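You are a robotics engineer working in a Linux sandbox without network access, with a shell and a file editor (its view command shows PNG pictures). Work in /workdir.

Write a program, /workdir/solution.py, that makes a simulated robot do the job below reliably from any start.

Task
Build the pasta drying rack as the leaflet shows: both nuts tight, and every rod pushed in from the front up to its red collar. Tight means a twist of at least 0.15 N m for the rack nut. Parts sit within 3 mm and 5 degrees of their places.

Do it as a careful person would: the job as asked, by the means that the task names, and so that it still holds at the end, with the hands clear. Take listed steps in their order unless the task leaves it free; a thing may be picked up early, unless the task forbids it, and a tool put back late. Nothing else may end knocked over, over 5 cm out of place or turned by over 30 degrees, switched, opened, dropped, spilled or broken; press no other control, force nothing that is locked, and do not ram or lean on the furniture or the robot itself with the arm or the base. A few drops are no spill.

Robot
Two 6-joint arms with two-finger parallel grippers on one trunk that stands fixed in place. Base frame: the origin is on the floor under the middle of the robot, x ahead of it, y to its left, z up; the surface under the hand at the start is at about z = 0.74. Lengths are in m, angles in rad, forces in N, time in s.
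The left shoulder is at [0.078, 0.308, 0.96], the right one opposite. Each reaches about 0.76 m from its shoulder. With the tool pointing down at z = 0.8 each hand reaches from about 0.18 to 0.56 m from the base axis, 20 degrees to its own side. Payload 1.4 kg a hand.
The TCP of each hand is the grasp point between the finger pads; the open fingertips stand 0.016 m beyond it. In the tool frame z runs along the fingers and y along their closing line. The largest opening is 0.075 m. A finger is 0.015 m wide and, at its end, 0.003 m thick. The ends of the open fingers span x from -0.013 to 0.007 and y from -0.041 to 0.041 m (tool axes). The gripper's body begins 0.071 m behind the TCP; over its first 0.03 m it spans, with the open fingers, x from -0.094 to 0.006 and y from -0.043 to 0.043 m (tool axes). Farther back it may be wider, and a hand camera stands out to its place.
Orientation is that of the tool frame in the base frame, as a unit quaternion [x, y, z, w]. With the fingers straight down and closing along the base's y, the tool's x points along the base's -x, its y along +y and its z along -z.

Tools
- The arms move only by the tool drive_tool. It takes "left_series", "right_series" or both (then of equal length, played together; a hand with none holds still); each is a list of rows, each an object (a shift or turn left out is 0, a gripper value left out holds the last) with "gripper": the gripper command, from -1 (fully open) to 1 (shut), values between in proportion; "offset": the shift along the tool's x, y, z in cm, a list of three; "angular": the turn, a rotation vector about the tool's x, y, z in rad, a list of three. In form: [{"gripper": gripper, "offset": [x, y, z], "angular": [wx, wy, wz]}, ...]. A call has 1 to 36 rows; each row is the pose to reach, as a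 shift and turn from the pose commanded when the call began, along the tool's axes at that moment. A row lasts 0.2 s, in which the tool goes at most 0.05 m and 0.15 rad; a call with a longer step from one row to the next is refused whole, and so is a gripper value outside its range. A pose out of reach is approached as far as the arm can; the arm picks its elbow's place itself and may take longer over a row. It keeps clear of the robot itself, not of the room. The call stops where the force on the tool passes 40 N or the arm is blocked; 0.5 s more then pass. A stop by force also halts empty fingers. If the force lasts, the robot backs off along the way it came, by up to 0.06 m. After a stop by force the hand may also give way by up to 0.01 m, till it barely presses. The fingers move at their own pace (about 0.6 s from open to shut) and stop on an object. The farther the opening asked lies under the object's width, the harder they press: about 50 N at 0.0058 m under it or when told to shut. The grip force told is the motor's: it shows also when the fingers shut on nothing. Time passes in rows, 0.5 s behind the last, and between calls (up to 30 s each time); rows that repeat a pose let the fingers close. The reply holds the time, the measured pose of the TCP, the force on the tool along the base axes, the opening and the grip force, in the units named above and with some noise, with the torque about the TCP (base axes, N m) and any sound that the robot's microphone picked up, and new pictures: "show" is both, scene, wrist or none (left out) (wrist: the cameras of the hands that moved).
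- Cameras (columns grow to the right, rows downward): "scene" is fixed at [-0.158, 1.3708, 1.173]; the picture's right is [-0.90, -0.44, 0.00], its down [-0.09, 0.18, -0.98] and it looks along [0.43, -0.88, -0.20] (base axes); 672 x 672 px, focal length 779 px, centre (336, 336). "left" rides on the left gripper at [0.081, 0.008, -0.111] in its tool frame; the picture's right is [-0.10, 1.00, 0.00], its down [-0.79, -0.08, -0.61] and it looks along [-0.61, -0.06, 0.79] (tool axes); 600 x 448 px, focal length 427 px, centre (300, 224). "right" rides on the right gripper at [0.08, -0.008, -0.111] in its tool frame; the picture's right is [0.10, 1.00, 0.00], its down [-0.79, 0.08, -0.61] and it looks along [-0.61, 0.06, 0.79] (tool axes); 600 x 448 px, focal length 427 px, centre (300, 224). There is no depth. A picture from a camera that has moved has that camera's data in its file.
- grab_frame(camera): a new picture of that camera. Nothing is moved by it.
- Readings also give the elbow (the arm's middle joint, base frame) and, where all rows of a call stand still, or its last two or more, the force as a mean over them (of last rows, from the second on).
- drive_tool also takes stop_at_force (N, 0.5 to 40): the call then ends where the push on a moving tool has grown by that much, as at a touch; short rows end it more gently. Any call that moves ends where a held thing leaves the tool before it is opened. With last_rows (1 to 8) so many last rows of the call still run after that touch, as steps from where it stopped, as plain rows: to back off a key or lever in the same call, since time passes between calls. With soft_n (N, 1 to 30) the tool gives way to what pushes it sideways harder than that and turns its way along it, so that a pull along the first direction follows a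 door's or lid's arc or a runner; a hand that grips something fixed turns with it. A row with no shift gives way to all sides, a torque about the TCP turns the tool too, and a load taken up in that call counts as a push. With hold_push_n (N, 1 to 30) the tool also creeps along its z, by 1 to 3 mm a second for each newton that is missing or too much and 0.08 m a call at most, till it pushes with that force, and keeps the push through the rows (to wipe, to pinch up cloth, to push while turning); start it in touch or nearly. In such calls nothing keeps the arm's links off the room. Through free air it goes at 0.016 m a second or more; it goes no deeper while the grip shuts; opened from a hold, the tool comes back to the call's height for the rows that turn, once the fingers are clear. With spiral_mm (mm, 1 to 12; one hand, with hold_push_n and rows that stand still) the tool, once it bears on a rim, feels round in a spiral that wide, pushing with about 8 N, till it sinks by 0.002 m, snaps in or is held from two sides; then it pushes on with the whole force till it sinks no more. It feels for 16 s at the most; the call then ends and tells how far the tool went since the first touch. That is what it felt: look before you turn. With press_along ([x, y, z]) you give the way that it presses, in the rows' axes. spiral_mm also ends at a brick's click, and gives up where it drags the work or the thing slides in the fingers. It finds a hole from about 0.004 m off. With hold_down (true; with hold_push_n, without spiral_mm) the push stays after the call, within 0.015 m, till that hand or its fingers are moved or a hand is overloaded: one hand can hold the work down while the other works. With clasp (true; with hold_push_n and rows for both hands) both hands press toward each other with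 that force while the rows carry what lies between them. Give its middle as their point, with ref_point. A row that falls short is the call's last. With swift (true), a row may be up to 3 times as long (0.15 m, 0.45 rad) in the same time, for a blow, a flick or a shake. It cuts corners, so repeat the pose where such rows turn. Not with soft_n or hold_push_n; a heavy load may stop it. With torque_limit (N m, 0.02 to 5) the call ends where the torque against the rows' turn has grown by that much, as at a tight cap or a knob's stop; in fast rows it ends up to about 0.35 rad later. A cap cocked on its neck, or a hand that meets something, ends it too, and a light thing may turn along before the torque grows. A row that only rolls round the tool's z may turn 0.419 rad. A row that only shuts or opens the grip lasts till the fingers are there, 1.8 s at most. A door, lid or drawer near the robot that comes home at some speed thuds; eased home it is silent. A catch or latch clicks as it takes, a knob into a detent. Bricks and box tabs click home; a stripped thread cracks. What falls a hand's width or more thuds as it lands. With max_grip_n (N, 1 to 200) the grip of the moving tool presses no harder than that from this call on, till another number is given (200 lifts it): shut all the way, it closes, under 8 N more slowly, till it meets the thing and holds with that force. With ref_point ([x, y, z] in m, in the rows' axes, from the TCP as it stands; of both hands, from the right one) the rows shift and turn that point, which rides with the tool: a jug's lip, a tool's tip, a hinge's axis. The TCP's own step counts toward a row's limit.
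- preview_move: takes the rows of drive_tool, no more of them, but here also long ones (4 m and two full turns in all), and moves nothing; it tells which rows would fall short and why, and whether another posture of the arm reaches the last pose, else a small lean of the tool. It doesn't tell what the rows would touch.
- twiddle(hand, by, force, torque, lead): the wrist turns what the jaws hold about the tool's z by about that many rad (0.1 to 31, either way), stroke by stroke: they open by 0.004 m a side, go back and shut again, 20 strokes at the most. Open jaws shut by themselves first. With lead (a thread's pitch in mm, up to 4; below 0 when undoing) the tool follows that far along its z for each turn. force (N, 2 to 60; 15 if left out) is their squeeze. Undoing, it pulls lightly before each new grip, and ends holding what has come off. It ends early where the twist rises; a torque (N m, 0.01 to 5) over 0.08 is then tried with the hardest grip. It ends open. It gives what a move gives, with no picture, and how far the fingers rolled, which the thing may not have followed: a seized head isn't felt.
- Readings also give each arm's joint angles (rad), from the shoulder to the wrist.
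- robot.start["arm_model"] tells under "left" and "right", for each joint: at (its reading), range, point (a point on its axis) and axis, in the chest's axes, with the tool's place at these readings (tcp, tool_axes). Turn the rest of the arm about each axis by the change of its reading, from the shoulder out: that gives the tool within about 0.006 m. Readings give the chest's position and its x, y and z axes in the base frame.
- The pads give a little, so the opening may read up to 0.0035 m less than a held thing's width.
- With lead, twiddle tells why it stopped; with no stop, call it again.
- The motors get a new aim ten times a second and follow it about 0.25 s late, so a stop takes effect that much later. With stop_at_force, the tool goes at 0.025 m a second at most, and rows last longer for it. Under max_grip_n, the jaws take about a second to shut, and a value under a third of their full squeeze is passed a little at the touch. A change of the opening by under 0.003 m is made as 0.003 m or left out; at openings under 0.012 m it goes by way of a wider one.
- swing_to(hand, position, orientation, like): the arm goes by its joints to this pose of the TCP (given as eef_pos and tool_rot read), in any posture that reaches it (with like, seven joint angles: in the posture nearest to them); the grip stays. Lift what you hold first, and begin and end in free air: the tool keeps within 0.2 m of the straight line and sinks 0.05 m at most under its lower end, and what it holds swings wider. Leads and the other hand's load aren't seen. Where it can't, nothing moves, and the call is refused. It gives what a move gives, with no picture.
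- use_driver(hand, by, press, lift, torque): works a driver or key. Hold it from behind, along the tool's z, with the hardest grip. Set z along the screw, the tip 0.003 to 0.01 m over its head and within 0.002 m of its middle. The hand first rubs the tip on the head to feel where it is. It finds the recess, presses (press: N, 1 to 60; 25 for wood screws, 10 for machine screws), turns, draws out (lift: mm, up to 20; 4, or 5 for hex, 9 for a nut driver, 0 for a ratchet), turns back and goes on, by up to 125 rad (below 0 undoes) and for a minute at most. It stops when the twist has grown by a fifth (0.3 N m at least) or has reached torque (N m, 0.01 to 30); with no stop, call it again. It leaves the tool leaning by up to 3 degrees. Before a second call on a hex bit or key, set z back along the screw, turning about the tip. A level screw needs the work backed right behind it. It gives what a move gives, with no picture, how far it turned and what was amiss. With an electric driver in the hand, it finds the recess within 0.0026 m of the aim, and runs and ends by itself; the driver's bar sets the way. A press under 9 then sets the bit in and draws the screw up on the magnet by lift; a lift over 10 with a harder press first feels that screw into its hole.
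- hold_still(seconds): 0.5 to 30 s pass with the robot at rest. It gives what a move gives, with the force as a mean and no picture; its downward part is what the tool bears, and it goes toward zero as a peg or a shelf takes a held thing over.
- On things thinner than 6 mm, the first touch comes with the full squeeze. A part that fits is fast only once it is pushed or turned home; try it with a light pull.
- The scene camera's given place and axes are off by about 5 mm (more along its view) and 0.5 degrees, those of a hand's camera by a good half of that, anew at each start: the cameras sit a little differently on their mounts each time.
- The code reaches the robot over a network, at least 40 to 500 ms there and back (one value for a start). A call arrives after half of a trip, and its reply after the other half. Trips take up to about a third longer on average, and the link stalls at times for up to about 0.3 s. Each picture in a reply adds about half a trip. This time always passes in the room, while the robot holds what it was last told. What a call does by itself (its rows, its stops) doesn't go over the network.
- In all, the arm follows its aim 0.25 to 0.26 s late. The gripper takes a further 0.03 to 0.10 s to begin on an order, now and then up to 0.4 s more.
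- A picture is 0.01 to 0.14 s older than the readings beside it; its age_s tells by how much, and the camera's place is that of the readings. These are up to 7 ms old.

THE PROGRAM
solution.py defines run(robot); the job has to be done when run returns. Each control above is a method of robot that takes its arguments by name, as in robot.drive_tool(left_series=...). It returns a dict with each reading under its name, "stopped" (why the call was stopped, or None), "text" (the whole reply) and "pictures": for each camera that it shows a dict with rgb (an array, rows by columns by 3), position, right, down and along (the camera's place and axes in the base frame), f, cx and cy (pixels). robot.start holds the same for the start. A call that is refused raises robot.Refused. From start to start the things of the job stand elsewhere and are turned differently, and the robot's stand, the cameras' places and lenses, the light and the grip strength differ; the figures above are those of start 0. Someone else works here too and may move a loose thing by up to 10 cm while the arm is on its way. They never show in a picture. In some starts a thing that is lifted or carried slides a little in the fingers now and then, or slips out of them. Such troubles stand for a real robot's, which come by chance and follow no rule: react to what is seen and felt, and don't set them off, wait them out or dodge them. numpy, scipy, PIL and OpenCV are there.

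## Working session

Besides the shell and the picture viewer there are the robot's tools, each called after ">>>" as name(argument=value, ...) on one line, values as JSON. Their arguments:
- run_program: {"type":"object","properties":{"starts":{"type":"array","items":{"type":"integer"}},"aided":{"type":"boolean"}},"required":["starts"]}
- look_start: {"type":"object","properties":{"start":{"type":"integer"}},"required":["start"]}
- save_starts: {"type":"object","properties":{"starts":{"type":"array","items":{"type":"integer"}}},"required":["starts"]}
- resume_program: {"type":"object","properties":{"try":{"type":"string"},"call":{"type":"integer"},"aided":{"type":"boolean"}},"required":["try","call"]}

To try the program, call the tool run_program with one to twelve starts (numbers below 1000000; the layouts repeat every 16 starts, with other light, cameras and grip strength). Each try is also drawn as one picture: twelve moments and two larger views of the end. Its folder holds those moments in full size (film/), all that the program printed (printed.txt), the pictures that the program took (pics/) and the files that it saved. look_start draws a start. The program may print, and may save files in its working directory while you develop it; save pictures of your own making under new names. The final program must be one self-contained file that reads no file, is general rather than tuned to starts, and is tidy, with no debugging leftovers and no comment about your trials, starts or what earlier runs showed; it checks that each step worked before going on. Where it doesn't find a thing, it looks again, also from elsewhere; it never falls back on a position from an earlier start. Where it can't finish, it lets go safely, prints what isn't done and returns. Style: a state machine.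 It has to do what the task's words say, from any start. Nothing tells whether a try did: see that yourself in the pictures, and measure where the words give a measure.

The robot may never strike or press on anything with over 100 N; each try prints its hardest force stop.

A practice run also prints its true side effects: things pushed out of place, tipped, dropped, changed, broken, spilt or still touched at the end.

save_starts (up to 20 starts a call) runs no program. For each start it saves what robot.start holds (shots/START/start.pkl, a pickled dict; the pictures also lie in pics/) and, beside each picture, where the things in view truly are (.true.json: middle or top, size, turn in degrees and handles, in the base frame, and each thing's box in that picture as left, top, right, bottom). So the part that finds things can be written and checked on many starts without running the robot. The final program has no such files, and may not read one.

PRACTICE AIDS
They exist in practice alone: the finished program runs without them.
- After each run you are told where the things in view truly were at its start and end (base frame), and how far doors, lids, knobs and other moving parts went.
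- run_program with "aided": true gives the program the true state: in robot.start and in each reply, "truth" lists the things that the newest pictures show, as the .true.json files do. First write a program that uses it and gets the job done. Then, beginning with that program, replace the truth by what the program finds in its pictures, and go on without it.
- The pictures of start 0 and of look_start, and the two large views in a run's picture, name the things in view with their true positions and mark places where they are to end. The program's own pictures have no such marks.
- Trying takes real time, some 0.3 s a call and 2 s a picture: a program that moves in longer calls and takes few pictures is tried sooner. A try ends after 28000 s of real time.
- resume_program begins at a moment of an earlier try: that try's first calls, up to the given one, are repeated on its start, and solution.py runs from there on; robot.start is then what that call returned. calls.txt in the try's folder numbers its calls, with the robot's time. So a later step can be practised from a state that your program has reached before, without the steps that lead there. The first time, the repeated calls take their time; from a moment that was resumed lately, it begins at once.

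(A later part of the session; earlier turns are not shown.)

```bash
cd /workdir; sed -n 300,580p src/60_skills.py
```

```text
                score, place, yaw = plan.bar(np.maximum(wood, red), 2 * ROD_HALF, ROD_RADIUS, near, -collar)
                if score > 0.6:
                    self.admit("rod", [flat(*place, ROD_LEVEL, yaw) @ pose(-collar * EX)],
                               [0.003, 0.003, 0.0003, 0.002, 0.002, 2 * DEG], plan.pictures)

    def missing(self):
        return [part for part in self.world.parts if part.frame is None and part.kind in MASS]

    def first_look(self):
        """Finds the base, and with it the gross errors of the arms; then the other parts and the fine ones."""
        world = self.world
        for arm in self.arms:
            self.go(arm, self.homes[arm], MAX_OPENING)
        pictures = [world.grab("scene")]
        for arm in self.arms:
            for view in self.FIRST_VIEWS:
                joints = self.posture(arm, view, np.array([-0.01, 0, 0.03]) * self.whim())
                path = joints is not None and Space(world, arm).route(joints)
                if path:
                    self.travel(arm, path, MAX_OPENING)
                    pictures.append(world.grab(arm.side))
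            self.park(arm)
            world.fit_seat(arm, [picture for picture in pictures if picture.camera == arm.side])
        self.find_base(Map(pictures))
        world.calibrate(pictures, 60)
        for widest in (15, 8):
            self.find_parts(Map(pictures))
            world.aim(pictures[0])
            world.calibrate(pictures, widest)
        return pictures

    def explore(self, pictures, around, count):
        """Adds pictures of the least seen places on the table near around, and yields after each."""
        places = np.array(list(itertools.product((0.2, 0.31, 0.42, 0.53, 0.62), np.arange(-0.55, 0.56, 0.11))))
        remote = np.linalg.norm(places[:, None] - np.array(around)[:, :2], axis=2).min(1) / 0.2
        for _ in range(count):
            best = np.argmin(Map(pictures).views(places) + remote)
            remote[best] += 1
            for arm in sorted(filter(self.is_idle, self.arms), key=lambda arm: -arm.sign * places[best, 1]):
                picture = self.watch(arm, np.r_[places[best], TABLE], elevation=65, distance=0.3)
                if picture:
                    pictures.append(picture)
                    yield
                    break

    def inspect(self, place, distance):
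        """Pictures of a place from several sides."""
        pictures = []
        for arm in sorted(filter(self.is_idle, self.arms), key=lambda arm: norm(arm.points[0] - place)):
            if len(pictures) < 3:
                self.park(arm.partner)
                for swing, elevation in ((-50, 45), (50, 45), (0, 65))[:3 - len(pictures)]:
                    facing = turn(swing * DEG * EZ) @ (arm.points[0] - place)
                    pictures += filter(None, [self.watch(arm, place, (), elevation, distance, facing)])
        return pictures

    def hunt(self, part):
        """Seeks a part that has been moved or has fallen, and may lie any way. Returns whether it was found."""
        world, pictures, tried = self.world, [self.world.look("scene")], []
        known = [solid.corners(world.where(other)) for other in world.known() if other.kind in MASS
                 and (other.kind == "nut") == (part.kind == "nut") for solid in other.solids]
        last = [] if part.last_pose is None else [part.last_pose]
        spread = STRAY * ([0.7, 0.7, 0.7, 3, 3, 3] if part.kind == "nut" else 1)

        def middle(frame):
            return apply(frame, part.cloud.mean(0))

        for _ in self.explore(pictures, [middle(frame) for frame in last or [world.where(self.base)]], 14):
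            places = [middle(guesses[0]) for guesses in Map(pictures, known).leads(part.kind)]
            places = [place for place in list(map(middle, last)) * part.haunts + places
                      if all(norm(place - other) > 0.04 for other in tried)]
            if places:
                tried.append(places[0])
                pictures += self.inspect(places[0], 0.2 if part.kind == "nut" else 0.28)
                near = [guess for guesses in Map(pictures, known).leads(part.kind) for guess in guesses
                        if norm(middle(guess) - places[0]) < 0.1]
                if self.admit(part.kind, near + last * part.haunts, spread, pictures[1:]):
                    world.cover = world.fit(pictures[1:], [part], world.cover, False, worth=0.1)
                    world.absorb()
                    return True
        return False

    # ---- taking and laying down

    def pick_options(self, part, frame, choices):
        """Those of the choices (cost, arm, grip) in which a part at frame can be taken, best first."""
        options, spaces = [], {}
        for cost, arm, grip in ranked(choices):
            if len(options) >= 4 and cost > ranked(options)[3][0]:
                break
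            if (arm, grip.opening) not in spaces:
                spaces[arm, grip.opening] = self.room(arm, grip.opening, ignore=[part])
                spaces[arm, grip.opening].add(part, frame)
            for symmetry in symmetries_of(part.kind):
                tool = frame @ symmetry @ grip.frame
                if tool[2, 2] > 0.1 or (part.kind != "beam" and abs(tool[2, 1]) > 0.3):
                    continue
                found = self.reach(spaces[arm, grip.opening], [tool, tool @ BACK])
                if found and arm.solve(shifted(tool, LIFT), found[1][0]) is not None:
                    options.append((cost + found[0] + self.whim(), arm, grip, symmetry))
        return ranked(options)

    def meet(self, giver, between):
        """A pose of the giver's tool, easy on both arms, with the other tool at between from it."""
        arms = giver, giver.partner
        place = self.random.uniform((0.27, -0.12, 0.88), (0.45, 0.12, 1.15))
        easy = np.concatenate([(0.6 * arm.sign, 0, 1.9, 0, np.pi / 2, 0) for arm in arms])
        easy += self.random.normal(0, 1, 12) * np.tile([0.2, 0.2, 0.2, 0.5, 0.4, 0.9], 2)
        joints, weights = easy.copy(), np.r_[[100] * 3, [30] * 3, [12] * 3, np.tile([1, 0.5, 1, 1, 1.5, 0.7], 2)]
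        for _ in range(12):
            (first, *screws), (second, *others) = arms[0].nominal(joints[:6]), arms[1].nominal(joints[6:])
            goal = first @ between
            own, other = (np.hstack([cross(axes, frame[:3, 3] - points), axes]).T
                          for frame, (points, axes) in ((goal, screws), (second, others)))
            slopes = np.vstack([np.hstack([-own, other]), np.hstack([0 * own, other])[:3], np.eye(12)])
            miss = np.r_[difference(goal, second), place - second[:3, 3], easy - joints]
            step = np.linalg.lstsq(slopes * weights[:, None], miss * weights, rcond=None)[0]
            joints += step / max(1, np.abs(step).max() / 0.6)
        return arms[0].nominal(joints[:6])[0]

    def plan_hand_over(self, giver, tool, grip_frame, part, choices):
        """Cost, a posture of the giver, whose tool is now so turned, and the grip and symmetry in which the
        other hand can take the part there in one of the choices. None if there is none."""
        taker, options = giver.partner, []
        pairs = [(cost, grip, symmetry, inverse(grip_frame) @ symmetry @ grip.frame)
                 for cost, arm, grip in ranked(choices) if arm is taker for symmetry in symmetries_of(part.kind)]
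        pairs = [pair for pair in pairs if giver.hand_gap(pair[3], pair[1].opening) > 0.012]
        carrying = self.room(giver, carried=[(part, inverse(grip_frame))], opening=0.06)
        for count in range(600 if pairs else 0):
            if len(options) >= 8 or (options and count > 150):
                break
            cost, grip, symmetry, between = pairs[int(len(pairs) * self.random.random() ** 2)]
            meeting = self.meet(giver, between)
            given = self.reach(carrying, [meeting, meeting @ BACK], 0.008)
            if given and carrying.gap(given[1][0]) > 0.02:
                space = Space(self.world, taker, [part], [], grip.opening, given[1][0])
                space.add(part, meeting @ inverse(grip_frame))
                taken = self.reach(space, [meeting @ between, meeting @ between @ BACK], 0.002)
                if taken:
                    swing = norm(difference(meeting, tool)[3:])
                    options.append((cost + given[0] + taken[0] + swing, given[1][0], grip, symmetry))
        dbg('hand-over options', len(pairs), len(options), count if pairs else None, [round(o[0], 2) for o in options])
        return cheapest(options)

    def confirm(self, arm, part):
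        """Looks at a part that is about to be taken; it may have been moved."""
        in_hand = part.is_held()
        self.track(arm.side, {part: np.array([1, 1, 1, 5, 5, 5] if in_hand else [1, 1, 0, 0, 0, 5]) * 0.0005})
        dbg('confirm', part.kind, tuple(part.seen))
        if part.seen.is_amiss(0.25):
            if not in_hand:
                self.world.lose(part)
            raise Setback("the %s is not where it was" % part.kind)

    def grasp(self, arm, part, grip, symmetry):
        """Shuts a hand on a part; the other hand lets go if it holds it."""
        world = self.world
        world.relabel(part, symmetry)

        def goal():
            return world.where(part) @ grip.frame

        postures = [arm.solve(goal() @ BACK), arm.solve(goal())]
        self.make_room(arm, postures)
        self.go(arm, postures[0], grip.opening)
        self.confirm(arm, part)
        arm.grip, arm.retreat = grip, goal() @ BACK
        self.glide(arm, goal() @ pose((0, 0, -0.025)))
        self.confirm(arm, part)
        self.glide(arm, goal() @ pose((0, 0, -0.015)), goal(), pace=0.4)
        arm.settle(goal(), close=0.0013, square=0.03, tries=3)
        width = arm.set_fingers(0)
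        dbg('grasp', part.kind, arm.side, 'width', mm(width), 'miss', mm((inverse(goal()) @ arm.tool())[:3, 3]))
        if not -0.005 < width - grip.width < 0.009:
            raise Setback("the %s hand did not get hold of the %s" % (arm.side, part.kind))
        giver, tool = part.parent, arm.tool()
        world.put(part, tool @ clasped(part.kind, inverse(tool) @ world.where(part)), [0.0012] * 3 + [0.02] * 3, arm)
        arm.load, arm.retreat = MASS[part.kind], None
        if isinstance(giver, Arm):
            self.let_go(giver)

    def check_hold(self, arm):
        """Finds how the held part lies in the fingers now."""
        self.feel_hold(arm)
        part = self.held(arm)
        self.track(arm.side, {part: SLIP}, 0.75)
        if part.seen.is_amiss():
            self.track("scene", {part: SLIP})
        if part.seen.is_amiss() and self.is_idle(arm.partner):
            if self.watch(arm.partner, self.world.where(part)[:3, 3], distance=0.3):
                self.track(arm.partner.side, {part: SLIP})
        if part.seen.is_amiss():
            raise Setback("the %s is not to be made out in the hand" % part.kind)

    def let_go(self, arm, retreat=None):
        arm.load, arm.retreat = 0, arm.tool() @ BACK if retreat is None else retreat
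        arm.set_fingers(arm.grip.opening)
        self.withdraw(arm)

    def pick_up(self, part, finals, every):
        """Lifts a part in one of the final grips, or else in the one from which it is best handed over."""
        frame = self.world.where(part)
        option, hand_over = cheapest(self.pick_options(part, frame, finals)), None
        if option is None:
            options = [option for arm in self.arms for option in
                       self.pick_options(part, frame, [choice for choice in every if choice[1] is arm])[:2]]
            if not options:
                raise Setback("the %s is out of reach" % part.kind)
            plans = [self.plan_hand_over(arm, frame @ symmetry @ grip.frame,
                                         inverse(clasped(part.kind, inverse(grip.frame))), part, finals)
                     for _, arm, grip, symmetry in options]
            option, hand_over = min(zip(options, plans), key=lambda pair: pair[0][0] + (pair[1] or [100])[0])
        cost, arm, grip, symmetry = option
        dbg('pick', part.kind, arm.side, 'cost %.2f' % cost, mm(grip.frame[:3, 3]), dg(np.arccos(-grip.frame[2, 2])))
        self.grasp(arm, part, grip, symmetry)
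        arm.retreat = shifted(arm.tool(), LIFT)
        self.withdraw(arm)
        self.check_hold(arm)
        return hand_over

    def lay_down(self, arm, choices=()):
        """Lays the held part on a free spot among the others, where it is best taken in one of the choices."""
        world, part, options = self.world, self.held(arm), []
        space = self.room(arm, arm.grip.opening)
        places = np.array([frame[:3, 3] for frame in self.first_poses.values()])
        poses = [rest @ symmetry for rest in rests_of(part.kind) for symmetry in symmetries_of(part.kind)]
        poses = [frame for frame in poses if (frame @ inverse(part.frame))[2, 2] < -0.4]
        for _ in range(2000 if poses else 0):
            x, y, _ = self.random.dirichlet([0.1] * len(places)) @ places
            frame = flat(x, y, TABLE, self.random.uniform(-np.pi, np.pi)) @ poses[self.random.integers(len(poses))]
            tool = frame @ inverse(part.frame)
            tips = np.vstack([apply(finger, hull.points) for finger, hull in arm.hand(tool, arm.grip.opening)])
            rise = max(0, TABLE + 0.003 - tips[:, 2].min())
            tool = shifted(tool, rise * EZ)
            found = (rise < 0.01 and self.is_clear(part, frame, 0.03)
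                     and self.reach(space, [shifted(tool, 0.04 * EZ), tool, tool @ BACK], -0.003))
            if found:
                cost = found[0] + 100 * rise + (cheapest(self.pick_options(part, frame, choices)) or [100])[0]
                options.append((cost, found[1], frame, rise))
            if len(options) >= 16:
                break
        if not options:
            raise Setback("there is no room to lay the %s down" % part.kind)
        cost, postures, frame, rise = cheapest(options)
        dbg('lay down', part.kind, mm(frame[:3, 3]), frame[:3, LONG_AXIS[part.kind]].round(2), cost, mm(rise))
        self.make_room(arm, postures)
        self.go(arm, postures[0])
        self.track(arm.side, {part: SLIP}, 0.75)
        arm.retreat, goal = arm.tool(), shifted(frame, rise * EZ) @ inverse(part.frame)
        self.glide(arm, shifted(goal, 0.006 * EZ), pace=0.4)
        self.feed(arm, shifted(goal, -0.001 * EZ), -EZ, None, 2.5, 0.004)
        arm.relax()
        world.put(part, frame, LYING * [1, 1, 1, 1, 1, 3])
        self.let_go(arm)
        self.track(arm.side, {part: STILL})

    def fetch(self, part, plan):
        """Gets a part into a grip for which plan(arm, grip, least gap) finds a way to put it in, passing it
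        from hand to hand or laying it down if need be. Returns the arm and that way."""
        every = [(grip.cost, arm, grip) for arm in self.arms for grip in grips_of(part.kind)]
        finals = [(cost + way[0], arm, grip) for cost, arm, grip in every for way in [plan(arm, grip, 0.003)] if way]
        if not finals:
            raise Setback("neither arm can bring the %s to its place" % part.kind)
        for _ in range(6):
            hand_over = None if part.is_held() else self.pick_up(part, finals, every)
            arm, grip_frame = part.parent, inverse(part.frame)
            way = plan(arm, arm.grip._replace(frame=grip_frame), -0.002)
            if way:
                return arm, way
            hand_over = (hand_over or self.plan_hand_over(arm, arm.tool(), grip_frame, part, finals)
                         or self.plan_hand_over(arm, arm.tool(), grip_frame, part, every))
            if hand_over is None:
                self.lay_down(arm, finals + [(20 + cost, *choice) for cost, *choice in every])
                continue
            self.make_room(arm, hand_over[1:2])
            self.go(arm, hand_over[1])
            self.check_hold(arm)
            self.track("scene", {part: STILL})
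            self.grasp(arm.partner, part, *hand_over[2:])
            self.check_hold(arm.partner)
        raise Setback("no grip on the %s lets it be put in" % part.kind)
```

```bash
cd /workdir; cat src/40_world.py
```

```text
# ---------------------------------------------------------------- the filter

class Tally(namedtuple("Tally", "matched expected visible")):
    """Points of an outline: those that were found, that should have been found, and that were in view."""

    def share(self):
        return self.matched / (self.visible + 4)

    def score(self, fine=0.5):
        return self.matched - fine * (self.expected - self.matched)

    def is_amiss(self, least=0.3):
        return self.expected > 12 and self.matched < least * (self.expected + 4)

    def __add__(self, other):
        return Tally(*(int(a + b) for a, b in zip(self, other)))


UNSEEN = Tally(0, 0, 0)


class Part:
    """frame is relative to parent: None (the world), an arm's tool or another part. seen tells of the last picture."""

    def __init__(self, kind, block):
        self.kind, self.block, self.shapes = kind, block, shapes_of(kind)
        self.solids = [shape for shape in self.shapes if shape.half is not None]
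        self.cloud = np.vstack([np.zeros(3)] + [apply(shape.frame, shape.cloud()) for shape in self.solids])
        self.parent = self.frame = self.last_pose = None
        self.seen, self.placed, self.haunts = UNSEEN, False, False

    def is_held(self):
        return isinstance(self.parent, Arm)


class World:
    """One Kalman filter over the errors of arms and cameras and the poses of the parts."""
    COUNTS = {"base": 1, "beam": 1, "rest": 1, "post": 2, "nut": 2, "rod": len(HOLES), "fingers": 1}

    def __init__(self, robot):
        self.robot = robot
        size = len(Arm.ERROR_MEAN)
        self.blocks = {"left": slice(0, size), "right": slice(size, 2 * size), "scene": slice(2 * size, 2 * size + 6)}
        kinds = [kind for kind, count in self.COUNTS.items() for _ in range(count)]
        self.parts = [Part(kind, slice(2 * size + 6 * i, 2 * size + 6 * i + 6)) for i, kind in enumerate(kinds, 1)]
        self.state = np.r_[Arm.ERROR_MEAN, Arm.ERROR_MEAN, np.zeros(6 + 6 * len(kinds))]
        self.cover = np.diag(np.r_[Arm.ERROR_SPREAD, Arm.ERROR_SPREAD, 0.006, 0.006, 0.012, [0.01] * 3,
                                   np.full(6 * len(kinds), 0.01)] ** 2)
        self.arms = {side: Arm(robot, side, self.state[self.blocks[side]]) for side in SIDES}
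        for side, other in (SIDES, SIDES[::-1]):
            self.arms[side].partner = self.arms[other]
        self.first_belief = self.state.copy(), self.cover.copy()
        self.casts = {camera: Picture(camera, data).colour_cast() for camera, data in robot.start["pictures"].items()}

    def all(self, kind):
        return [part for part in self.parts if part.kind == kind]

    def known(self):
        return [part for part in self.parts if part.frame is not None]

    def where(self, thing):
        if thing is None:
            return np.eye(4)
        if isinstance(thing, Arm):
            return thing.tool()
        return self.where(thing.parent) @ thing.frame @ nudge(self.state[thing.block])

    def sensitivity(self, thing):
        """The thing's twist for a change in each entry of the state."""
        if isinstance(thing, Part):
            result = self.sensitivity(thing.parent)
            result[:, thing.block] = adjoint(self.where(thing))
            return result
        result = np.zeros((6, len(self.state)))
        if thing is not None:
            result[:, self.blocks[thing.side]] = thing.sensitivity(thing.joints, thing.play)
        return result

    def doubt(self, thing, other, point):
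        """Standard deviations (world axes) of the place and turn of thing, at a point, against other."""
        slopes = adjoint(pose(-np.asarray(point))) @ (self.sensitivity(thing) - self.sensitivity(other))
        return np.sqrt(np.diag(slopes @ self.cover @ slopes.T))

    def put(self, part, frame, spread, parent=None):
        """Starts a part afresh at a world pose, with these standard deviations."""
        part.parent, part.frame = parent, inverse(self.where(parent)) @ frame
        self.cover[part.block] = self.cover[:, part.block] = 0
        self.loosen(part, np.maximum(spread, 2e-5))

    def loosen(self, part, spread, about=None):
        """Adds to a part's doubt, along and about the axes of a frame. Left out, these are the axes of
        the tool that holds the part, or else the world's."""
        frame = self.where(part)
        if about is None:
            about = part.parent.tool() if part.is_held() else pose(frame[:3, 3])
        axes = adjoint(inverse(frame) @ about) * spread
        self.cover[part.block, part.block] += axes @ axes.T

    def relabel(self, part, symmetry):
        """Describes the part by another of its symmetric poses."""
        axes = np.kron(np.eye(2), symmetry[:3, :3].T)
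        part.frame = part.frame @ symmetry
        self.cover[part.block] = axes @ self.cover[part.block]
        self.cover[:, part.block] = self.cover[:, part.block] @ axes.T

    def lose(self, part):
        """Gives up a part's place, and the places of the parts on it. One of the rack still counts as an obstacle."""
        for child in self.known():
            if child.parent is part:
                self.lose(child)
        part.last_pose, part.haunts = self.where(part), isinstance(part.parent, Part)
        part.parent, part.frame, part.placed = None, None, False

    def age(self):
        """Slop is forgotten as the joints move."""
        for side, arm in self.arms.items():
            index = np.arange(len(self.state))[self.blocks[side]][Arm.SLOP]
            keep = np.exp(-arm.travel / 0.15)
            self.state[index] *= keep
            self.cover[index] *= keep[:, None]
            self.cover[:, index] *= keep
            self.cover[index, index] += (1 - keep ** 2) * Arm.ERROR_SPREAD[Arm.SLOP] ** 2
            arm.travel[:] = 0

    def locate(self, picture):
        """Sets the picture's camera pose from the state and returns its sensitivity."""
        arm, block = self.arms.get(picture.camera), self.blocks[picture.camera]
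        result = np.zeros((6, len(self.state)))
        if arm:
            picture.frame = arm.true(*picture.posture)[0] @ arm.camera_seat()
            result[:, block] = arm.sensitivity(*picture.posture)
        else:
            picture.frame = picture.told @ nudge(self.state[block])
        result[:, block.stop - 6:block.stop] = adjoint(picture.frame)
        return result

    def grab(self, camera):
        picture = Picture(camera, self.robot.grab_frame(camera=camera)["pictures"][camera], self.casts[camera])
        arm = self.arms.get(camera)
        if arm:
            joints = arm.solve(picture.told @ inverse(arm.seat), arm.joints, arm.nominal, margin=-0.1)
            arm.note(arm.joints if joints is None else joints)
            picture.posture = arm.joints, arm.play
        self.age()
        self.locate(picture)
        self.mask(picture)
        return picture

    def probe(self, camera, spreads):
        """Where a new picture puts parts that may have given way for now. The filter stays as it is."""
        picture = self.grab(camera)
        state, cover, frames = self.state.copy(), self.cover.copy(), [part.frame for part in self.parts]
        for part, spread in spreads.items():
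            self.loosen(part, *spread)
        self.update(picture, slacks=[0])
        result = [self.where(part) for part in spreads]
        self.state[:], self.cover = state, cover
        for part, frame in zip(self.parts, frames):
            part.frame = frame
        return result

    def mask(self, picture):
        hulls = [solid.corners(np.eye(4)) for solid in ROBOT_STAND]
        for side, arm in self.arms.items():
            pieces = arm.hulls()
            hulls += [apply(frame, hull.points) for frame, hull in (pieces[:7] if side == picture.camera else pieces)]
        picture.mask_out(hulls)

    def look(self, camera):
        picture = self.grab(camera)
        self.update(picture)
        return picture

    def edge_points(self, picture, part, frames):
        """For each of the part's shapes: pixels, depths, normals and twist slopes of its visible outline."""
        eye, to_camera = picture.frame[:3, 3], inverse(picture.frame)
        for shape in part.shapes:
            frame = frames[part] @ shape.frame
            pieces = shape.outline(apply(inverse(frame), eye)) if shape.kind else []
            if not pieces:
                continue
            points, along, out = (np.vstack(column) for column in zip(*pieces))
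            points, along, out = apply(frame, points), along @ frame[:3, :3].T, out @ frame[:3, :3].T
            seen = apply(to_camera, points)
            keep = picture.is_free(picture.project(seen), seen[:, 2])
            for other, other_frame in frames.items():
                for solid in other.solids if keep.any() and self.may_hide(other_frame, other, eye, points) else ():
                    if solid is not shape and (shape.outer or other is not part):
                        local = inverse(other_frame @ solid.frame)
                        keep &= ~solid.hides(apply(local, eye), apply(local, points))
            if keep.any():
                points, seen = points[keep], seen[keep]
                plane = cross(points - eye, along[keep])
                plane *= np.sign((plane * out[keep]).sum(1))[:, None]
                size = np.linalg.norm((plane @ picture.frame[:3, :2]), axis=1, keepdims=True) + 1e-12
                slope = plane / size * picture.focal / seen[:, 2:]
                yield (picture.project(seen), seen[:, 2], plane @ picture.frame[:3, :2] / size, shape,
                       np.hstack([slope, cross(points, slope)]))

    @staticmethod
    def may_hide(frame, part, eye, points):
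        rays = unit(points - eye)
        way = frame[:3, 3] - eye
        return (way @ way - (rays @ way) ** 2).min() < (part.cloud ** 2).sum(1).max() * 1.1

    def fit(self, pictures, parts, cover, live, prior=None, widest=60, worth=1.0):
        """Moves the state so that the outlines fit the pictures, narrowing the search as it firms up.

        The cameras of live pictures move with the state. Returns the new covariance."""
        prior, weight = self.state.copy() if prior is None else prior, np.linalg.inv(cover)
        narrowing, system, finished = 1.0, weight, False
        while not finished:
            cameras = [self.locate(picture) if live else 0 for picture in pictures]
            frames = {part: self.where(part) for part in self.known()}
            found = []
            for part, (picture, camera) in itertools.product(parts, zip(pictures, cameras)):
                edges = list(self.edge_points(picture, part, frames))
                if not edges:
                    continue
                relative = self.sensitivity(part) - camera
                slopes = np.vstack([edge[4] for edge in edges])
                blur = np.sqrt(((slopes @ (relative @ cover @ relative.T)) * slopes).sum(1))
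                reach = np.maximum(3, narrowing * np.clip(3 * blur, 4, widest))
                pieces = np.split(reach, np.cumsum([len(edge[0]) for edge in edges])[:-1])
                offsets, scores, blind = (np.concatenate(column) for column in zip(*(
                    picture.find_edges(*edge[:4], piece) for edge, piece in zip(edges, pieces))))
                found.append((part, reach, relative, slopes, offsets, scores, blind))
            finished = all(entry[1].max() <= 3 for entry in found)
            step = np.zeros(len(prior))
            for share in np.geomspace(0.6, 0.22, 5):
                system, pull = weight.copy(), weight @ (prior - self.state)
                for part in parts:
                    part.seen = UNSEEN
                for part, reach, relative, slopes, offsets, scores, blind in found:
                    width, rows = np.maximum(0.8, share * reach), np.arange(len(slopes))
                    misses = offsets - (slopes @ (relative @ step))[:, None]
                    trust = scores / (1 + (misses / width[:, None]) ** 2) ** 2
                    best, hits = trust.argmax(1), ((scores > 0.2) & (np.abs(misses) < 1.5)).any(1)
                    part.seen += hits.sum(), (hits | ~blind).sum(), len(rows)
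                    weighted = slopes.T * trust[rows, best] / np.maximum(1, width) ** 2 / (1 + len(rows) / 60)
                    system += relative.T @ (weighted @ slopes) @ relative
                    pull += relative.T @ (weighted @ offsets[rows, best])
                step = np.linalg.solve(system, pull)
            self.state += step
            narrowing *= 0.6
        cover = np.linalg.inv(weight + worth * (system - weight))
        return (cover + cover.T) / 2

    def update(self, picture, slacks=(0, 0.012)):
        """Takes in a new picture. If it fits badly, a much less certain arm is tried as well."""
        parts, prior, results = self.known(), self.state.copy(), []
        for slack in slacks:
            self.state[:], cover = prior, self.cover.copy()
            if picture.camera in self.arms:
                index = np.arange(len(prior))[self.blocks[picture.camera]][Arm.SLOP]
                cover[index, index] += slack ** 2
            cover = self.fit([picture], parts, cover, True)
            tallies = [part.seen for part in parts]
            total = sum(tallies, UNSEEN)
            results.append((total.matched * (0.9 if slack else 1), self.state.copy(), cover, tallies))
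            if total.matched >= 0.75 * total.expected or picture.camera not in self.arms:
                break
        _, self.state[:], self.cover, tallies = max(results, key=lambda result: result[0])
        for part, tally in zip(parts, tallies):
            part.seen = tally
        self.absorb()
        self.locate(picture)

    def fit_seat(self, arm, pictures):
        """Corrects the seat of a hand's camera by where the open fingers show in its pictures."""
        fingers, picture = self.all("fingers")[0], self.grab(arm.side)
        picture.image = np.max([picture.image] + [other.image for other in pictures], 0)
        picture.mask_out([])
        self.put(fingers, arm.tool(), [0.0004] * 3 + [0.003] * 3, arm)
        self.cover = self.fit([picture], [fingers], self.cover, True, widest=25)
        dbg('seat', arm.side, mm(arm.errors[22:]), fingers.seen)
        self.state[fingers.block] = 0
        fingers.parent = fingers.frame = None
        self.first_belief = self.state.copy(), self.cover.copy()

    def aim(self, picture):
        """Fits the room's camera alone, from guess after guess, since a rod in a row is easily taken for the next."""
        block, prior, cover, results = self.blocks["scene"], self.state.copy(), 1e-9 * np.eye(len(self.state)), []
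        tilts = sorted(itertools.product(np.arange(-3, 4) * 0.011, repeat=2), key=lambda tilt: np.hypot(*tilt))
        guesses = [self.state[block].copy()] + [(0, 0, 0, *tilt, 0) for tilt in tilts]
        prior[block], cover[block, block] = 0, self.first_belief[1][block, block]
        for guess in guesses:
            self.state[block] = guess
            self.fit([picture], self.known(), cover, True, prior, 12)
            tally = sum((part.seen for part in self.known()), UNSEEN)
            results.append((-tally.matched, self.state[block].copy()))
            dbg('aim', mm(guess), mm(self.state[block]), tally)
            if not tally.is_amiss(0.75):
                break
        self.state[:], self.state[block] = prior, cheapest(results)[1]

    def calibrate(self, pictures, widest):
        """Fits the arms, the cameras and the parts on the table to all pictures at once, from the first belief on."""
        prior, self.cover = self.first_belief[0], self.first_belief[1].copy()
        for part in self.known():
            self.put(part, self.where(part), [0.03, 0.03, 0.0002, 0.001, 0.001, 0.1])
        self.cover = self.fit(pictures, self.known(), self.cover, True, prior, widest, 0.1)
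        self.absorb()
        for picture in pictures:
            self.locate(picture)

    def tally(self, picture, part):
        self.fit([picture], [part], 1e-12 * np.eye(len(self.state)), False)
        return part.seen

    def recover(self, picture, part):
        """Seeks a part that fits badly farther off, and moves it there if it then fits clearly better.
        For a held part the other cameras have a say."""
        tallies = {picture: part.seen}
        for camera in self.casts if part.is_held() else ():
            if camera != picture.camera:
                other = self.look(camera)
                tallies[other] = part.seen
        frame, cover, before = self.where(part), self.cover.copy(), sum(tallies.values(), UNSEEN)
        best = before.score(1) + 6, part.frame, cover, before

        def guesses():
            if not part.is_held():
                yield from ((frame, size * np.array([1, 1, 0, 0, 0, 10])) for size in (0.003, 0.008))
                return
            tool, spread = part.parent.tool(), np.array([0.004, 0.0005, 0.004, 0.01, 0.06, 0.01])
            yield tool @ inverse(part.parent.grip.frame), spread / 2
            for angle in (0, -14, 14, -28, 28, -45, 45):
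                yield turned(frame, angle * DEG * tool[:3, 1], tool[:3, 3]), spread
            middle = tool @ best[1]
            for shift in (-0.008, 0.008, -0.016, 0.016, -0.026, 0.026):
                yield shifted(middle, shift * middle[:3, LONG_AXIS[part.kind]]), spread / 2

        for guess, spread in guesses():
            self.cover = cover.copy()
            self.put(part, guess, spread, part.parent)
            self.cover = self.fit(list(tallies), [part], self.cover, False, worth=1 / len(tallies))
            self.absorb()
            change, after = difference(self.where(part), frame), part.seen
            score = after.score(1) - 200 * norm(change[:3]) - 10 * norm(change[3:])
            is_better = after.share() > 0.5 and after.matched > 1.08 * before.matched + 2 and score > best[0]
            if is_better and not any(tally.share() > 0.6 and self.tally(view, part).matched < 0.5 * tally.matched
                                     for view, tally in tallies.items()):
                dbg('recovered', part.kind, mm(change[:3]), dg(change[3:]), tuple(after), 'from', tuple(best[3]))
                self.loosen(part, spread / 4)
                best = score, part.frame, self.cover, after
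        _, part.frame, self.cover, part.seen = best

    def absorb(self):
        for part in self.known():
            part.frame = part.frame @ nudge(self.state[part.block])
            self.state[part.block] = 0

    def trial(self, part, frame, spread, pictures):
        """The tally of a missing part that is fitted alone from a guessed pose, and the pose that it comes to."""
        self.put(part, frame, spread)
        self.fit(pictures, [part], self.cover, False)
        self.absorb()
        frame, part.frame = part.frame, None
        return part.seen, frame
```

```bash
cd /workdir; cat src/30_arm.py
```

```text
# ---------------------------------------------------------------- arms

class Hull:
    def __init__(self, points):
        hull = ConvexHull(points)
        self.points = np.array(points, float)[hull.vertices]
        self.planes = np.unique(hull.equations.round(5), axis=0)
        self.centre = self.points.mean(0)
        pairs = {tuple(sorted(pair)) for face in hull.simplices for pair in itertools.combinations(face, 2)}
        skin = np.vstack([np.linspace(points[a], points[b], int(norm(points[a] - points[b]) / 0.025) + 2)
                          for a, b in pairs])
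        self.skin = skin[np.unique((skin / 0.02).round(), axis=0, return_index=True)[1]]
        self.radius = np.linalg.norm(self.points - self.centre, axis=1).max()

    def distance(self, points):
        near = points[((points - self.centre) ** 2).sum(1) < (self.radius + 0.04) ** 2]
        return (near @ self.planes[:, :3].T + self.planes[:, 3]).max(1).min() if len(near) else 0.04


def finger_hulls(sign):
    def section(z, front, thick):
        return corners((front, 0, z), (0.007, sign * thick, z))
    return [Hull(np.vstack([section(0.016, -0.013, 0.003), section(-0.012, -0.03, 0.009)])),
            Hull(np.vstack([section(-0.012, -0.03, 0.009), section(-0.055, -0.094, 0.027)])),
            Hull(corners((-0.094, -sign * 0.045, -0.072), (0.007, sign * 0.026, -0.058)))]


class Arm:
    """Kinematics, error model and motion of one arm.

    The errors are: shift (3) and tilt (2) of the mount, joint offsets (6), sag of joints 2 to 5 (4),
    play of joint 1 (1), slop that changes as the joints move (6), and the camera's seat (6)."""
    ERROR_MEAN = np.r_[0.005, 0, 0, 0, -0.018, np.zeros(6), 0.0006, 0.0006, 0.006, 0.01, 0.0025, np.zeros(12)]
    ERROR_SPREAD = np.r_[0.01, 0.005, 0.005, 0.008, 0.012, 0.015, 0.02, 0.02, 0.04, 0.04, 0.03,
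                         0.0004, 0.0004, 0.002, 0.004, 0.0007,
                         0.001, 0.0008, 0.0008, 0.0015, 0.0015, 0.0015, 0.002, 0.002, 0.004, [0.005] * 3]
    SLOP = slice(16, 22)
    FRICTION = np.array([0.005, 0.009, 0.009, 0.007, 0.0055, 0.0065])
    BACKLASH = np.array([0, 0.006, 0, 0.002, 0.0013, 0])
    STIFFNESS = np.array([80, 80, 80, 10, 10, 10])
    LEAST_ELBOW = 0.54
    FINGERS = {sign: finger_hulls(sign) for sign in (-1, 1)}

    def __init__(self, robot, side, errors):
        self.robot, self.side, self.errors, self.partner = robot, side, errors, None
        self.sign = 1 if side == "left" else -1
        start = robot.start
        model = start["arm_model"][side]
        chest = pose(start["chest position"], np.array(start["chest axes"]).T)
        self.live = [i for i, axis in enumerate(model["axis"]) if any(axis)]
        self.rest, self.limits = np.array(model["at"])[self.live], np.array(model["range"])[self.live]
        self.limits[2, 0] = self.LEAST_ELBOW
        self.points = apply(chest, model["point"])[self.live]
        self.axes = unit(np.array(model["axis"])[self.live] @ chest[:3, :3].T)
        self.tool_rest = chest @ pose(model["tcp"], Rotation.from_matrix(np.array(model["tool_axes"]).T).as_matrix())
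        self.seat = inverse(self.tool_rest) @ camera_pose(start["pictures"][side])
        self.wrist = self.points[4] + self.axes[4] * ((self.points[5] - self.points[4]) @ self.axes[4])
        point, out = self.points, unit(self.points[4] - self.tool_rest[:3, 3]) @ self.axes[4]
        forearm = point[3] - point[2]
        outward = cross(self.axes[2], unit(forearm))
        knuckle = point[2] + 0.06 * forearm + 0.058 * outward * np.sign(outward @ (point[2] - point[1]))
        self.link_hulls = [(1, Hull(prism(point[1] - 0.03 * unit(point[2] - point[1]), point[2], 0.044))),
                           (2, Hull(np.vstack([prism(knuckle, point[3], 0.037), prism(point[2], knuckle, 0.042)]))),
                           (3, Hull(prism(point[3], point[4], 0.04))),
                           (3, Hull(prism(point[4], point[4] + 0.055 * np.sign(out) * self.axes[4], 0.036)))]
        self.hand_hulls = [Hull(corners((-0.094, -0.045, -0.101), (0.007, 0.045, -0.071))),
                           Hull(prism((-0.044, 0, -0.1), (-0.044, 0, -0.205), 0.036))]
        self.camera_hull = Hull(np.vstack([apply(self.seat, corners((-0.016, -0.016, -0.03), (0.016, 0.016, 0))),
                                           prism((-0.02, 0, -0.115), (-0.02, 0, -0.13), 0.008)]))
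        self.joints = self.command = self.rest.copy()
        self.play, self.load, self.travel = 0.0, 0.0, np.zeros(6)
        self.grip = self.retreat = None
        self.adrift = False
        self.read(start)

    def chain(self, joints):
        """Motions of the links from the rest posture, with the joints' points and axes."""
        links, frame = np.empty((6, 4, 4)), np.eye(4)
        for i in range(6):
            frame = links[i] = frame @ turned(np.eye(4), self.axes[i] * (joints[i] - self.rest[i]), self.points[i])
        rotations = links[:, :3, :3]
        return (links, np.einsum("nij,nj->ni", rotations, self.points) + links[:, :3, 3],
                np.einsum("nij,nj->ni", rotations, self.axes))

    def nominal(self, joints):
        links, points, axes = self.chain(joints)
        return links[5] @ self.tool_rest, points, axes

    def lead_of_wrist(self, joints):
        """How far the wrist is ahead of the first joint's axis. On that axis a tool pose leaves the posture open."""
        links = self.chain(joints)[0]
        ahead = unit(cross(self.axes[0], cross(self.wrist - self.points[0], self.axes[0])))
        return (apply(inverse(links[0]) @ links[3], self.wrist) - self.points[0]) @ ahead

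    def weight_torques(self, joints):
        tool, points, axes = self.nominal(joints)
        places = np.array([points[1], (points[1] + points[2]) / 2, (points[2] + points[3]) / 2, points[4], points[5],
                           apply(tool, (-0.04, 0, -0.085)), tool[:3, 3]])
        weights = 9.81 * np.array([0, 1.3, 1.0, 0.45, 0.4, 0.7, self.load])
        beyond = np.cumsum(weights[::-1])[::-1][:6, None]
        moments = np.cumsum((places * weights[:, None])[::-1], 0)[::-1][:6] - beyond * points
        return (cross(moments, -EZ) * axes).sum(1)

    def true_chain(self, joints, play=None):
        errors = self.errors
        torques = self.weight_torques(joints)
        angles = joints + errors[5:11] + errors[self.SLOP] + self.BACKLASH * np.tanh(torques / 0.03)
        angles[1:5] += errors[11:15] * torques[1:5]
        angles[0] -= errors[15] * (self.play if play is None else play)
        mount = shifted(turned(np.eye(4), np.r_[errors[3:5], 0], self.points[0]), errors[:3])
        links, points, axes = self.chain(angles)
        return mount @ links, apply(mount, points), axes @ mount[:3, :3].T

    def true(self, joints, play=None):
        links, points, axes = self.true_chain(joints, play)
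        return links[5] @ self.tool_rest, points, axes

    def tool(self):
        return self.true(self.joints)[0]

    def camera_seat(self):
        return self.seat @ nudge(self.errors[22:])

    def sensitivity(self, joints, play):
        """The tool's twist for a change in each error."""
        _, points, axes = self.true(joints, play)
        screws = np.hstack([cross(points, axes), axes]).T
        return np.hstack([adjoint(pose(self.points[0]))[:, :5], screws,
                          (screws * self.weight_torques(joints))[:, 1:5], -play * screws[:, :1], screws,
                          np.zeros((6, 6))])

    def jacobian(self, joints, point=None):
        tool, points, axes = self.true(joints)
        return np.hstack([cross(axes, (tool[:3, 3] if point is None else point) - points), axes]).T

    def give(self, joints, force, point=None, twist=0.0):
        """How far the commands have to lead the joints for the tool to exert a force, and a twist about the vertical."""
        return self.jacobian(joints, point).T @ np.r_[force, twist * EZ] / self.STIFFNESS

    def sag(self, joints):
        return self.give(joints, 9.81 * self.load * EZ)

    def guess(self, goal):
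        """The posture of the faultless arm for a tool pose, in closed form; None if it is far out of reach."""
        def angle(axis, old, new):
            return np.arctan2(axis @ cross(old, new), old @ new - (axis @ old) * (axis @ new))

        points, axes, normal = self.points, self.axes, self.axes[1]
        motion = goal @ inverse(self.tool_rest)
        swing = angle(axes[0], self.wrist - points[0], apply(motion, self.wrist) - points[0])
        motion = turned(motion, -swing * axes[0], points[0])
        roller = motion[:3, :3] @ axes[5]
        pitch = angle(normal, cross(normal, axes[5]), cross(normal, roller))
        pitched = turn(pitch * normal)
        span = apply(motion, self.wrist) - pitched @ (self.wrist - points[3]) - points[1]
        upper, lower, span = (way - normal * (way @ normal) for way in (points[2] - points[1], points[3] - points[2], span))
        cosine = (span @ span - upper @ upper - lower @ lower) / (2 * norm(upper) * norm(lower))
        if abs(cosine) > 1.03:
            return None
        bent = angle(normal, upper, lower)
        elbow = np.sign(bent) * np.arccos(np.clip(cosine, -0.99, 0.99)) - bent
        shoulder = angle(normal, upper + turn(elbow * normal) @ lower, span)
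        yaw = angle(axes[4], axes[5], pitched.T @ roller)
        roll = angle(axes[5], axes[4], (pitched @ turn(yaw * axes[4])).T @ motion[:3, :3] @ axes[4])
        changes = np.array([swing, shoulder, elbow, pitch - shoulder - elbow, yaw, roll])
        changes[1:4] *= np.sign(axes[1:4] @ normal)
        middle = self.limits.mean(1)
        joints = middle + wrap(self.rest + changes - middle)
        return joints if (np.abs(joints - middle) < self.limits[:, 1] - middle + 0.08).all() else None

    def solve(self, goal, seed=None, model=None, margin=0.04):
        """Joint readings at which the tool is at goal, or None."""
        model = model or (lambda joints: self.true(joints, 0))
        seed = self.guess(goal) if seed is None else seed
        if seed is None:
            return None
        joints, scale = np.array(seed, float), np.array([1, 1, 1, 0.25, 0.25, 0.25])
        last = np.inf
        for count in range(30):
            tool, points, axes = model(joints)
            miss = difference(goal, tool) * scale
            if norm(miss) < 3e-5:
                return joints
            if count > 7 and norm(miss) > 0.9 * last:
                break
            last = norm(miss)
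            slopes = np.hstack([cross(axes, tool[:3, 3] - points), axes]) * scale
            step = np.linalg.solve(slopes @ slopes.T + (1e-6 + 0.02 * last ** 2) * np.eye(6), slopes @ miss)
            joints = np.clip(joints + step / max(1, np.abs(step).max() / 0.5),
                             self.limits[:, 0] + margin, self.limits[:, 1] - margin)
        return None

    def line(self, goals, seed=None, step=0.02):
        """Joints along straight pieces through the goals, from seed on; None if one is out of reach."""
        path = [self.joints if seed is None else seed]
        frame = self.true(path[0], 0)[0]
        for goal in goals:
            change = difference(goal, frame)
            count = max(1, int(np.ceil(max(norm(change[:3]) / step, norm(change[3:]) / (5 * step)))))
            for share in np.arange(1, count + 1) / count:
                joints = self.solve(pose(frame[:3, 3] + share * change[:3], turn(share * change[3:]) @ frame[:3, :3]),
                                    path[-1], margin=0.015)
                if joints is None or np.abs(joints - path[-1]).max() > 0.5:
                    return None
                path.append(joints)
            frame = goal
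        return path[1:]

    def hand(self, tool, opening):
        """(frame, hull) of the fingers and the hand."""
        return ([(tool @ pose(sign * opening / 2 * EY), hull) for sign in (-1, 1) for hull in self.FINGERS[sign]]
                + [(tool, hull) for hull in self.hand_hulls])

    def hulls(self, joints=None, opening=None):
        """(frame, hull) of the fingers, the hand, the links and, last, the camera."""
        links = self.true_chain(self.joints if joints is None else joints)[0]
        tool = links[5] @ self.tool_rest
        return (self.hand(tool, self.opening if opening is None else opening)
                + [(links[i], hull) for i, hull in self.link_hulls] + [(tool, self.camera_hull)])

    def hand_gap(self, other_tool, opening):
        """The distance to the other hand at a pose in this tool's axes, with both open that far."""
        own, other = (arm.hand(tool, opening) + [(tool, arm.camera_hull)]
                      for arm, tool in ((self, np.eye(4)), (self.partner, other_tool)))
        cloud = np.vstack([apply(frame, hull.skin) for frame, hull in other])
        return min(hull.distance(apply(inverse(frame), cloud)) for frame, hull in own)

    def read(self, reply):
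        joints = np.array(reply[self.side + "_joint angles"])[self.live]
        tool, points, axes = self.nominal(joints)
        joints += np.linalg.pinv(cross(axes, tool[:3, 3] - points).T) @ (reply[self.side + "_eef_pos"] - tool[:3, 3])
        self.note(joints)
        self.opening = reply[self.side + "_grip_width"]
        self.force = np.array(reply[self.side + "_ft_force"])
        self.torque = np.array(reply[self.side + "_ft_torque"])

    def note(self, joints):
        self.play = float(np.clip(self.play + (joints[0] - self.joints[0]) / 0.003, -1, 1))
        self.travel += np.maximum(np.abs(joints - self.joints) - 0.0005, 0)
        self.joints = joints

    def drive(self, path, opening=None, pace=1.0, push=0.0):
        """Follows a joint path, slowing at its ends and bends, leading each joint by its friction and exerting a push."""
        path = np.vstack([self.joints, path])
        tools = [self.nominal(joints)[0] for joints in path]
        rows = [max(norm(change[:3]) / 0.03, norm(change[3:]) / 0.1, np.abs(b - a).max() / 0.11) + 1e-9
                for change, a, b in zip(map(difference, tools[1:], tools), path[1:], path)]
        steps = np.diff(path, axis=0)
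        sizes = np.linalg.norm(steps[1:], axis=1) * np.linalg.norm(steps[:-1], axis=1)
        bends = np.r_[0, (sizes - (steps[1:] * steps[:-1]).sum(1)) / (sizes + 1e-4)]
        marks = np.r_[0, np.cumsum(rows + 3 * bends)] / pace
        count = int(np.ceil(marks[-1] + (1.2 if marks[-1] > 0.5 else 0)))
        speeds = np.minimum(1, np.minimum(np.arange(1, count + 1), np.arange(count, 0, -1)) * 0.45)
        times = np.cumsum(speeds) / speeds.sum() * marks[-1]
        aims = np.stack([np.interp(times, marks, column) for column in path.T], 1)
        weight = 9.81 * self.load * EZ + push
        ahead, commands = np.clip(self.command - self.joints - self.give(self.joints, weight), -self.FRICTION, self.FRICTION), []
        for before, aim in zip(np.vstack([self.joints, aims]), aims):
            share = np.clip(np.abs(aim - before) / 0.002, 0, 1)
            ahead = (1 - share) * ahead + share * np.sign(aim - before) * self.FRICTION
            commands.append(aim + ahead + self.give(aim, weight))
        for aim in aims[:-1]:
            self.note(aim)
        return self.send(commands + commands[-1:], opening)

    def send(self, commands, opening=None, **options):
        """Sends joint commands as rows of drive_tool. Returns why they were cut short, or None."""
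        steps = []
        for old, new in zip([self.command] + commands, commands):
            change = difference(self.nominal(new)[0], self.nominal(old)[0])
            steps += list(np.linspace(old, new, int(max(norm(change[:3]) / 0.045, norm(change[3:]) / 0.135)) + 2)[1:])
        for first in range(0, len(steps), 36):
            origin = inverse(self.nominal(self.command)[0])
            rows = []
            for joints in steps[first:first + 36]:
                step = origin @ self.nominal(joints)[0]
                rows.append({"offset": (100 * step[:3, 3]).tolist(), "angular": rotvec(step[:3, :3]).tolist()})
                if opening is not None:
                    rows[-1]["gripper"] = float(np.clip(1 - 2 * opening / MAX_OPENING, -1, 1))
            reply = self.robot.drive_tool(**{self.side + "_series": rows}, **options)
            self.command = np.array(joints)
            self.read(reply)
            self.partner.read(reply)
            is_short = "out of reach" in reply["text"]
            self.adrift |= is_short
            if reply["stopped"] or (is_short and np.abs(self.joints - joints).max() > 0.04):
                for arm in (self, self.partner):
                    arm.command, arm.adrift = arm.joints + arm.sag(arm.joints), True
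                return reply["stopped"] or "a pose was out of reach"
        return None

    def anchor(self):
        """Rows count from the commanded pose, which a stop leaves unknown. This sets it to where the arm is."""
        self.command, like = self.joints.copy(), np.zeros(7)
        tool, like[self.live] = self.nominal(self.joints)[0], self.joints
        with contextlib.suppress(self.robot.Refused):
            self.read(self.robot.swing_to(hand=self.side, position=tool[:3, 3].tolist(), like=like.tolist(),
                                          orientation=Rotation.from_matrix(tool[:3, :3]).as_quat().tolist()))
            self.adrift = False

    def lean(self, joints, force, point=None, rows=3, twist=0.0):
        """Aims at a posture while exerting a force at a point."""
        way = np.clip((joints - self.joints) / 0.004, -1, 1)
        command = joints + 0.7 * way * self.FRICTION + self.give(joints, force, point, twist) + self.sag(joints)
        rows = max(rows, int(np.abs(command - self.command).max() / 0.06) + 1)
        return self.send(list(np.linspace(self.command, command, rows + 1)[1:]))

    def relax(self):
        self.lean(self.joints, 0 * EZ)

    def set_fingers(self, opening, force=200):
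        self.send([self.command] * 3, opening, max_grip_n=force)
        return self.opening

    def settle(self, goal, point=None, close=0.0008, square=0.012, tries=6):
        """Creeps up on a goal against the joints' friction; point is where the miss is measured."""
        point = goal[:3, 3] if point is None else point
        lever = apply(inverse(goal), point)
        sag = self.sag(self.joints)
        for count in range(tries + 1):
            tool = self.tool()
            miss = np.r_[point - apply(tool, lever), difference(goal, tool)[3:]]
            if (norm(miss[:3]) < close and norm(miss[3:]) < square) or count == tries:
                return norm(miss[:3])
            step = np.linalg.lstsq(self.jacobian(self.joints, point), miss, rcond=0.01)[0]
            way, ahead = np.sign(step), self.command - self.joints - sag
            ahead += way * np.clip(0.6 * self.FRICTION - way * ahead, 0, 2.4 * self.FRICTION)
            self.send([np.where(np.abs(step) > 0.0005, self.joints + step + ahead + sag, self.command)] * 2)
```

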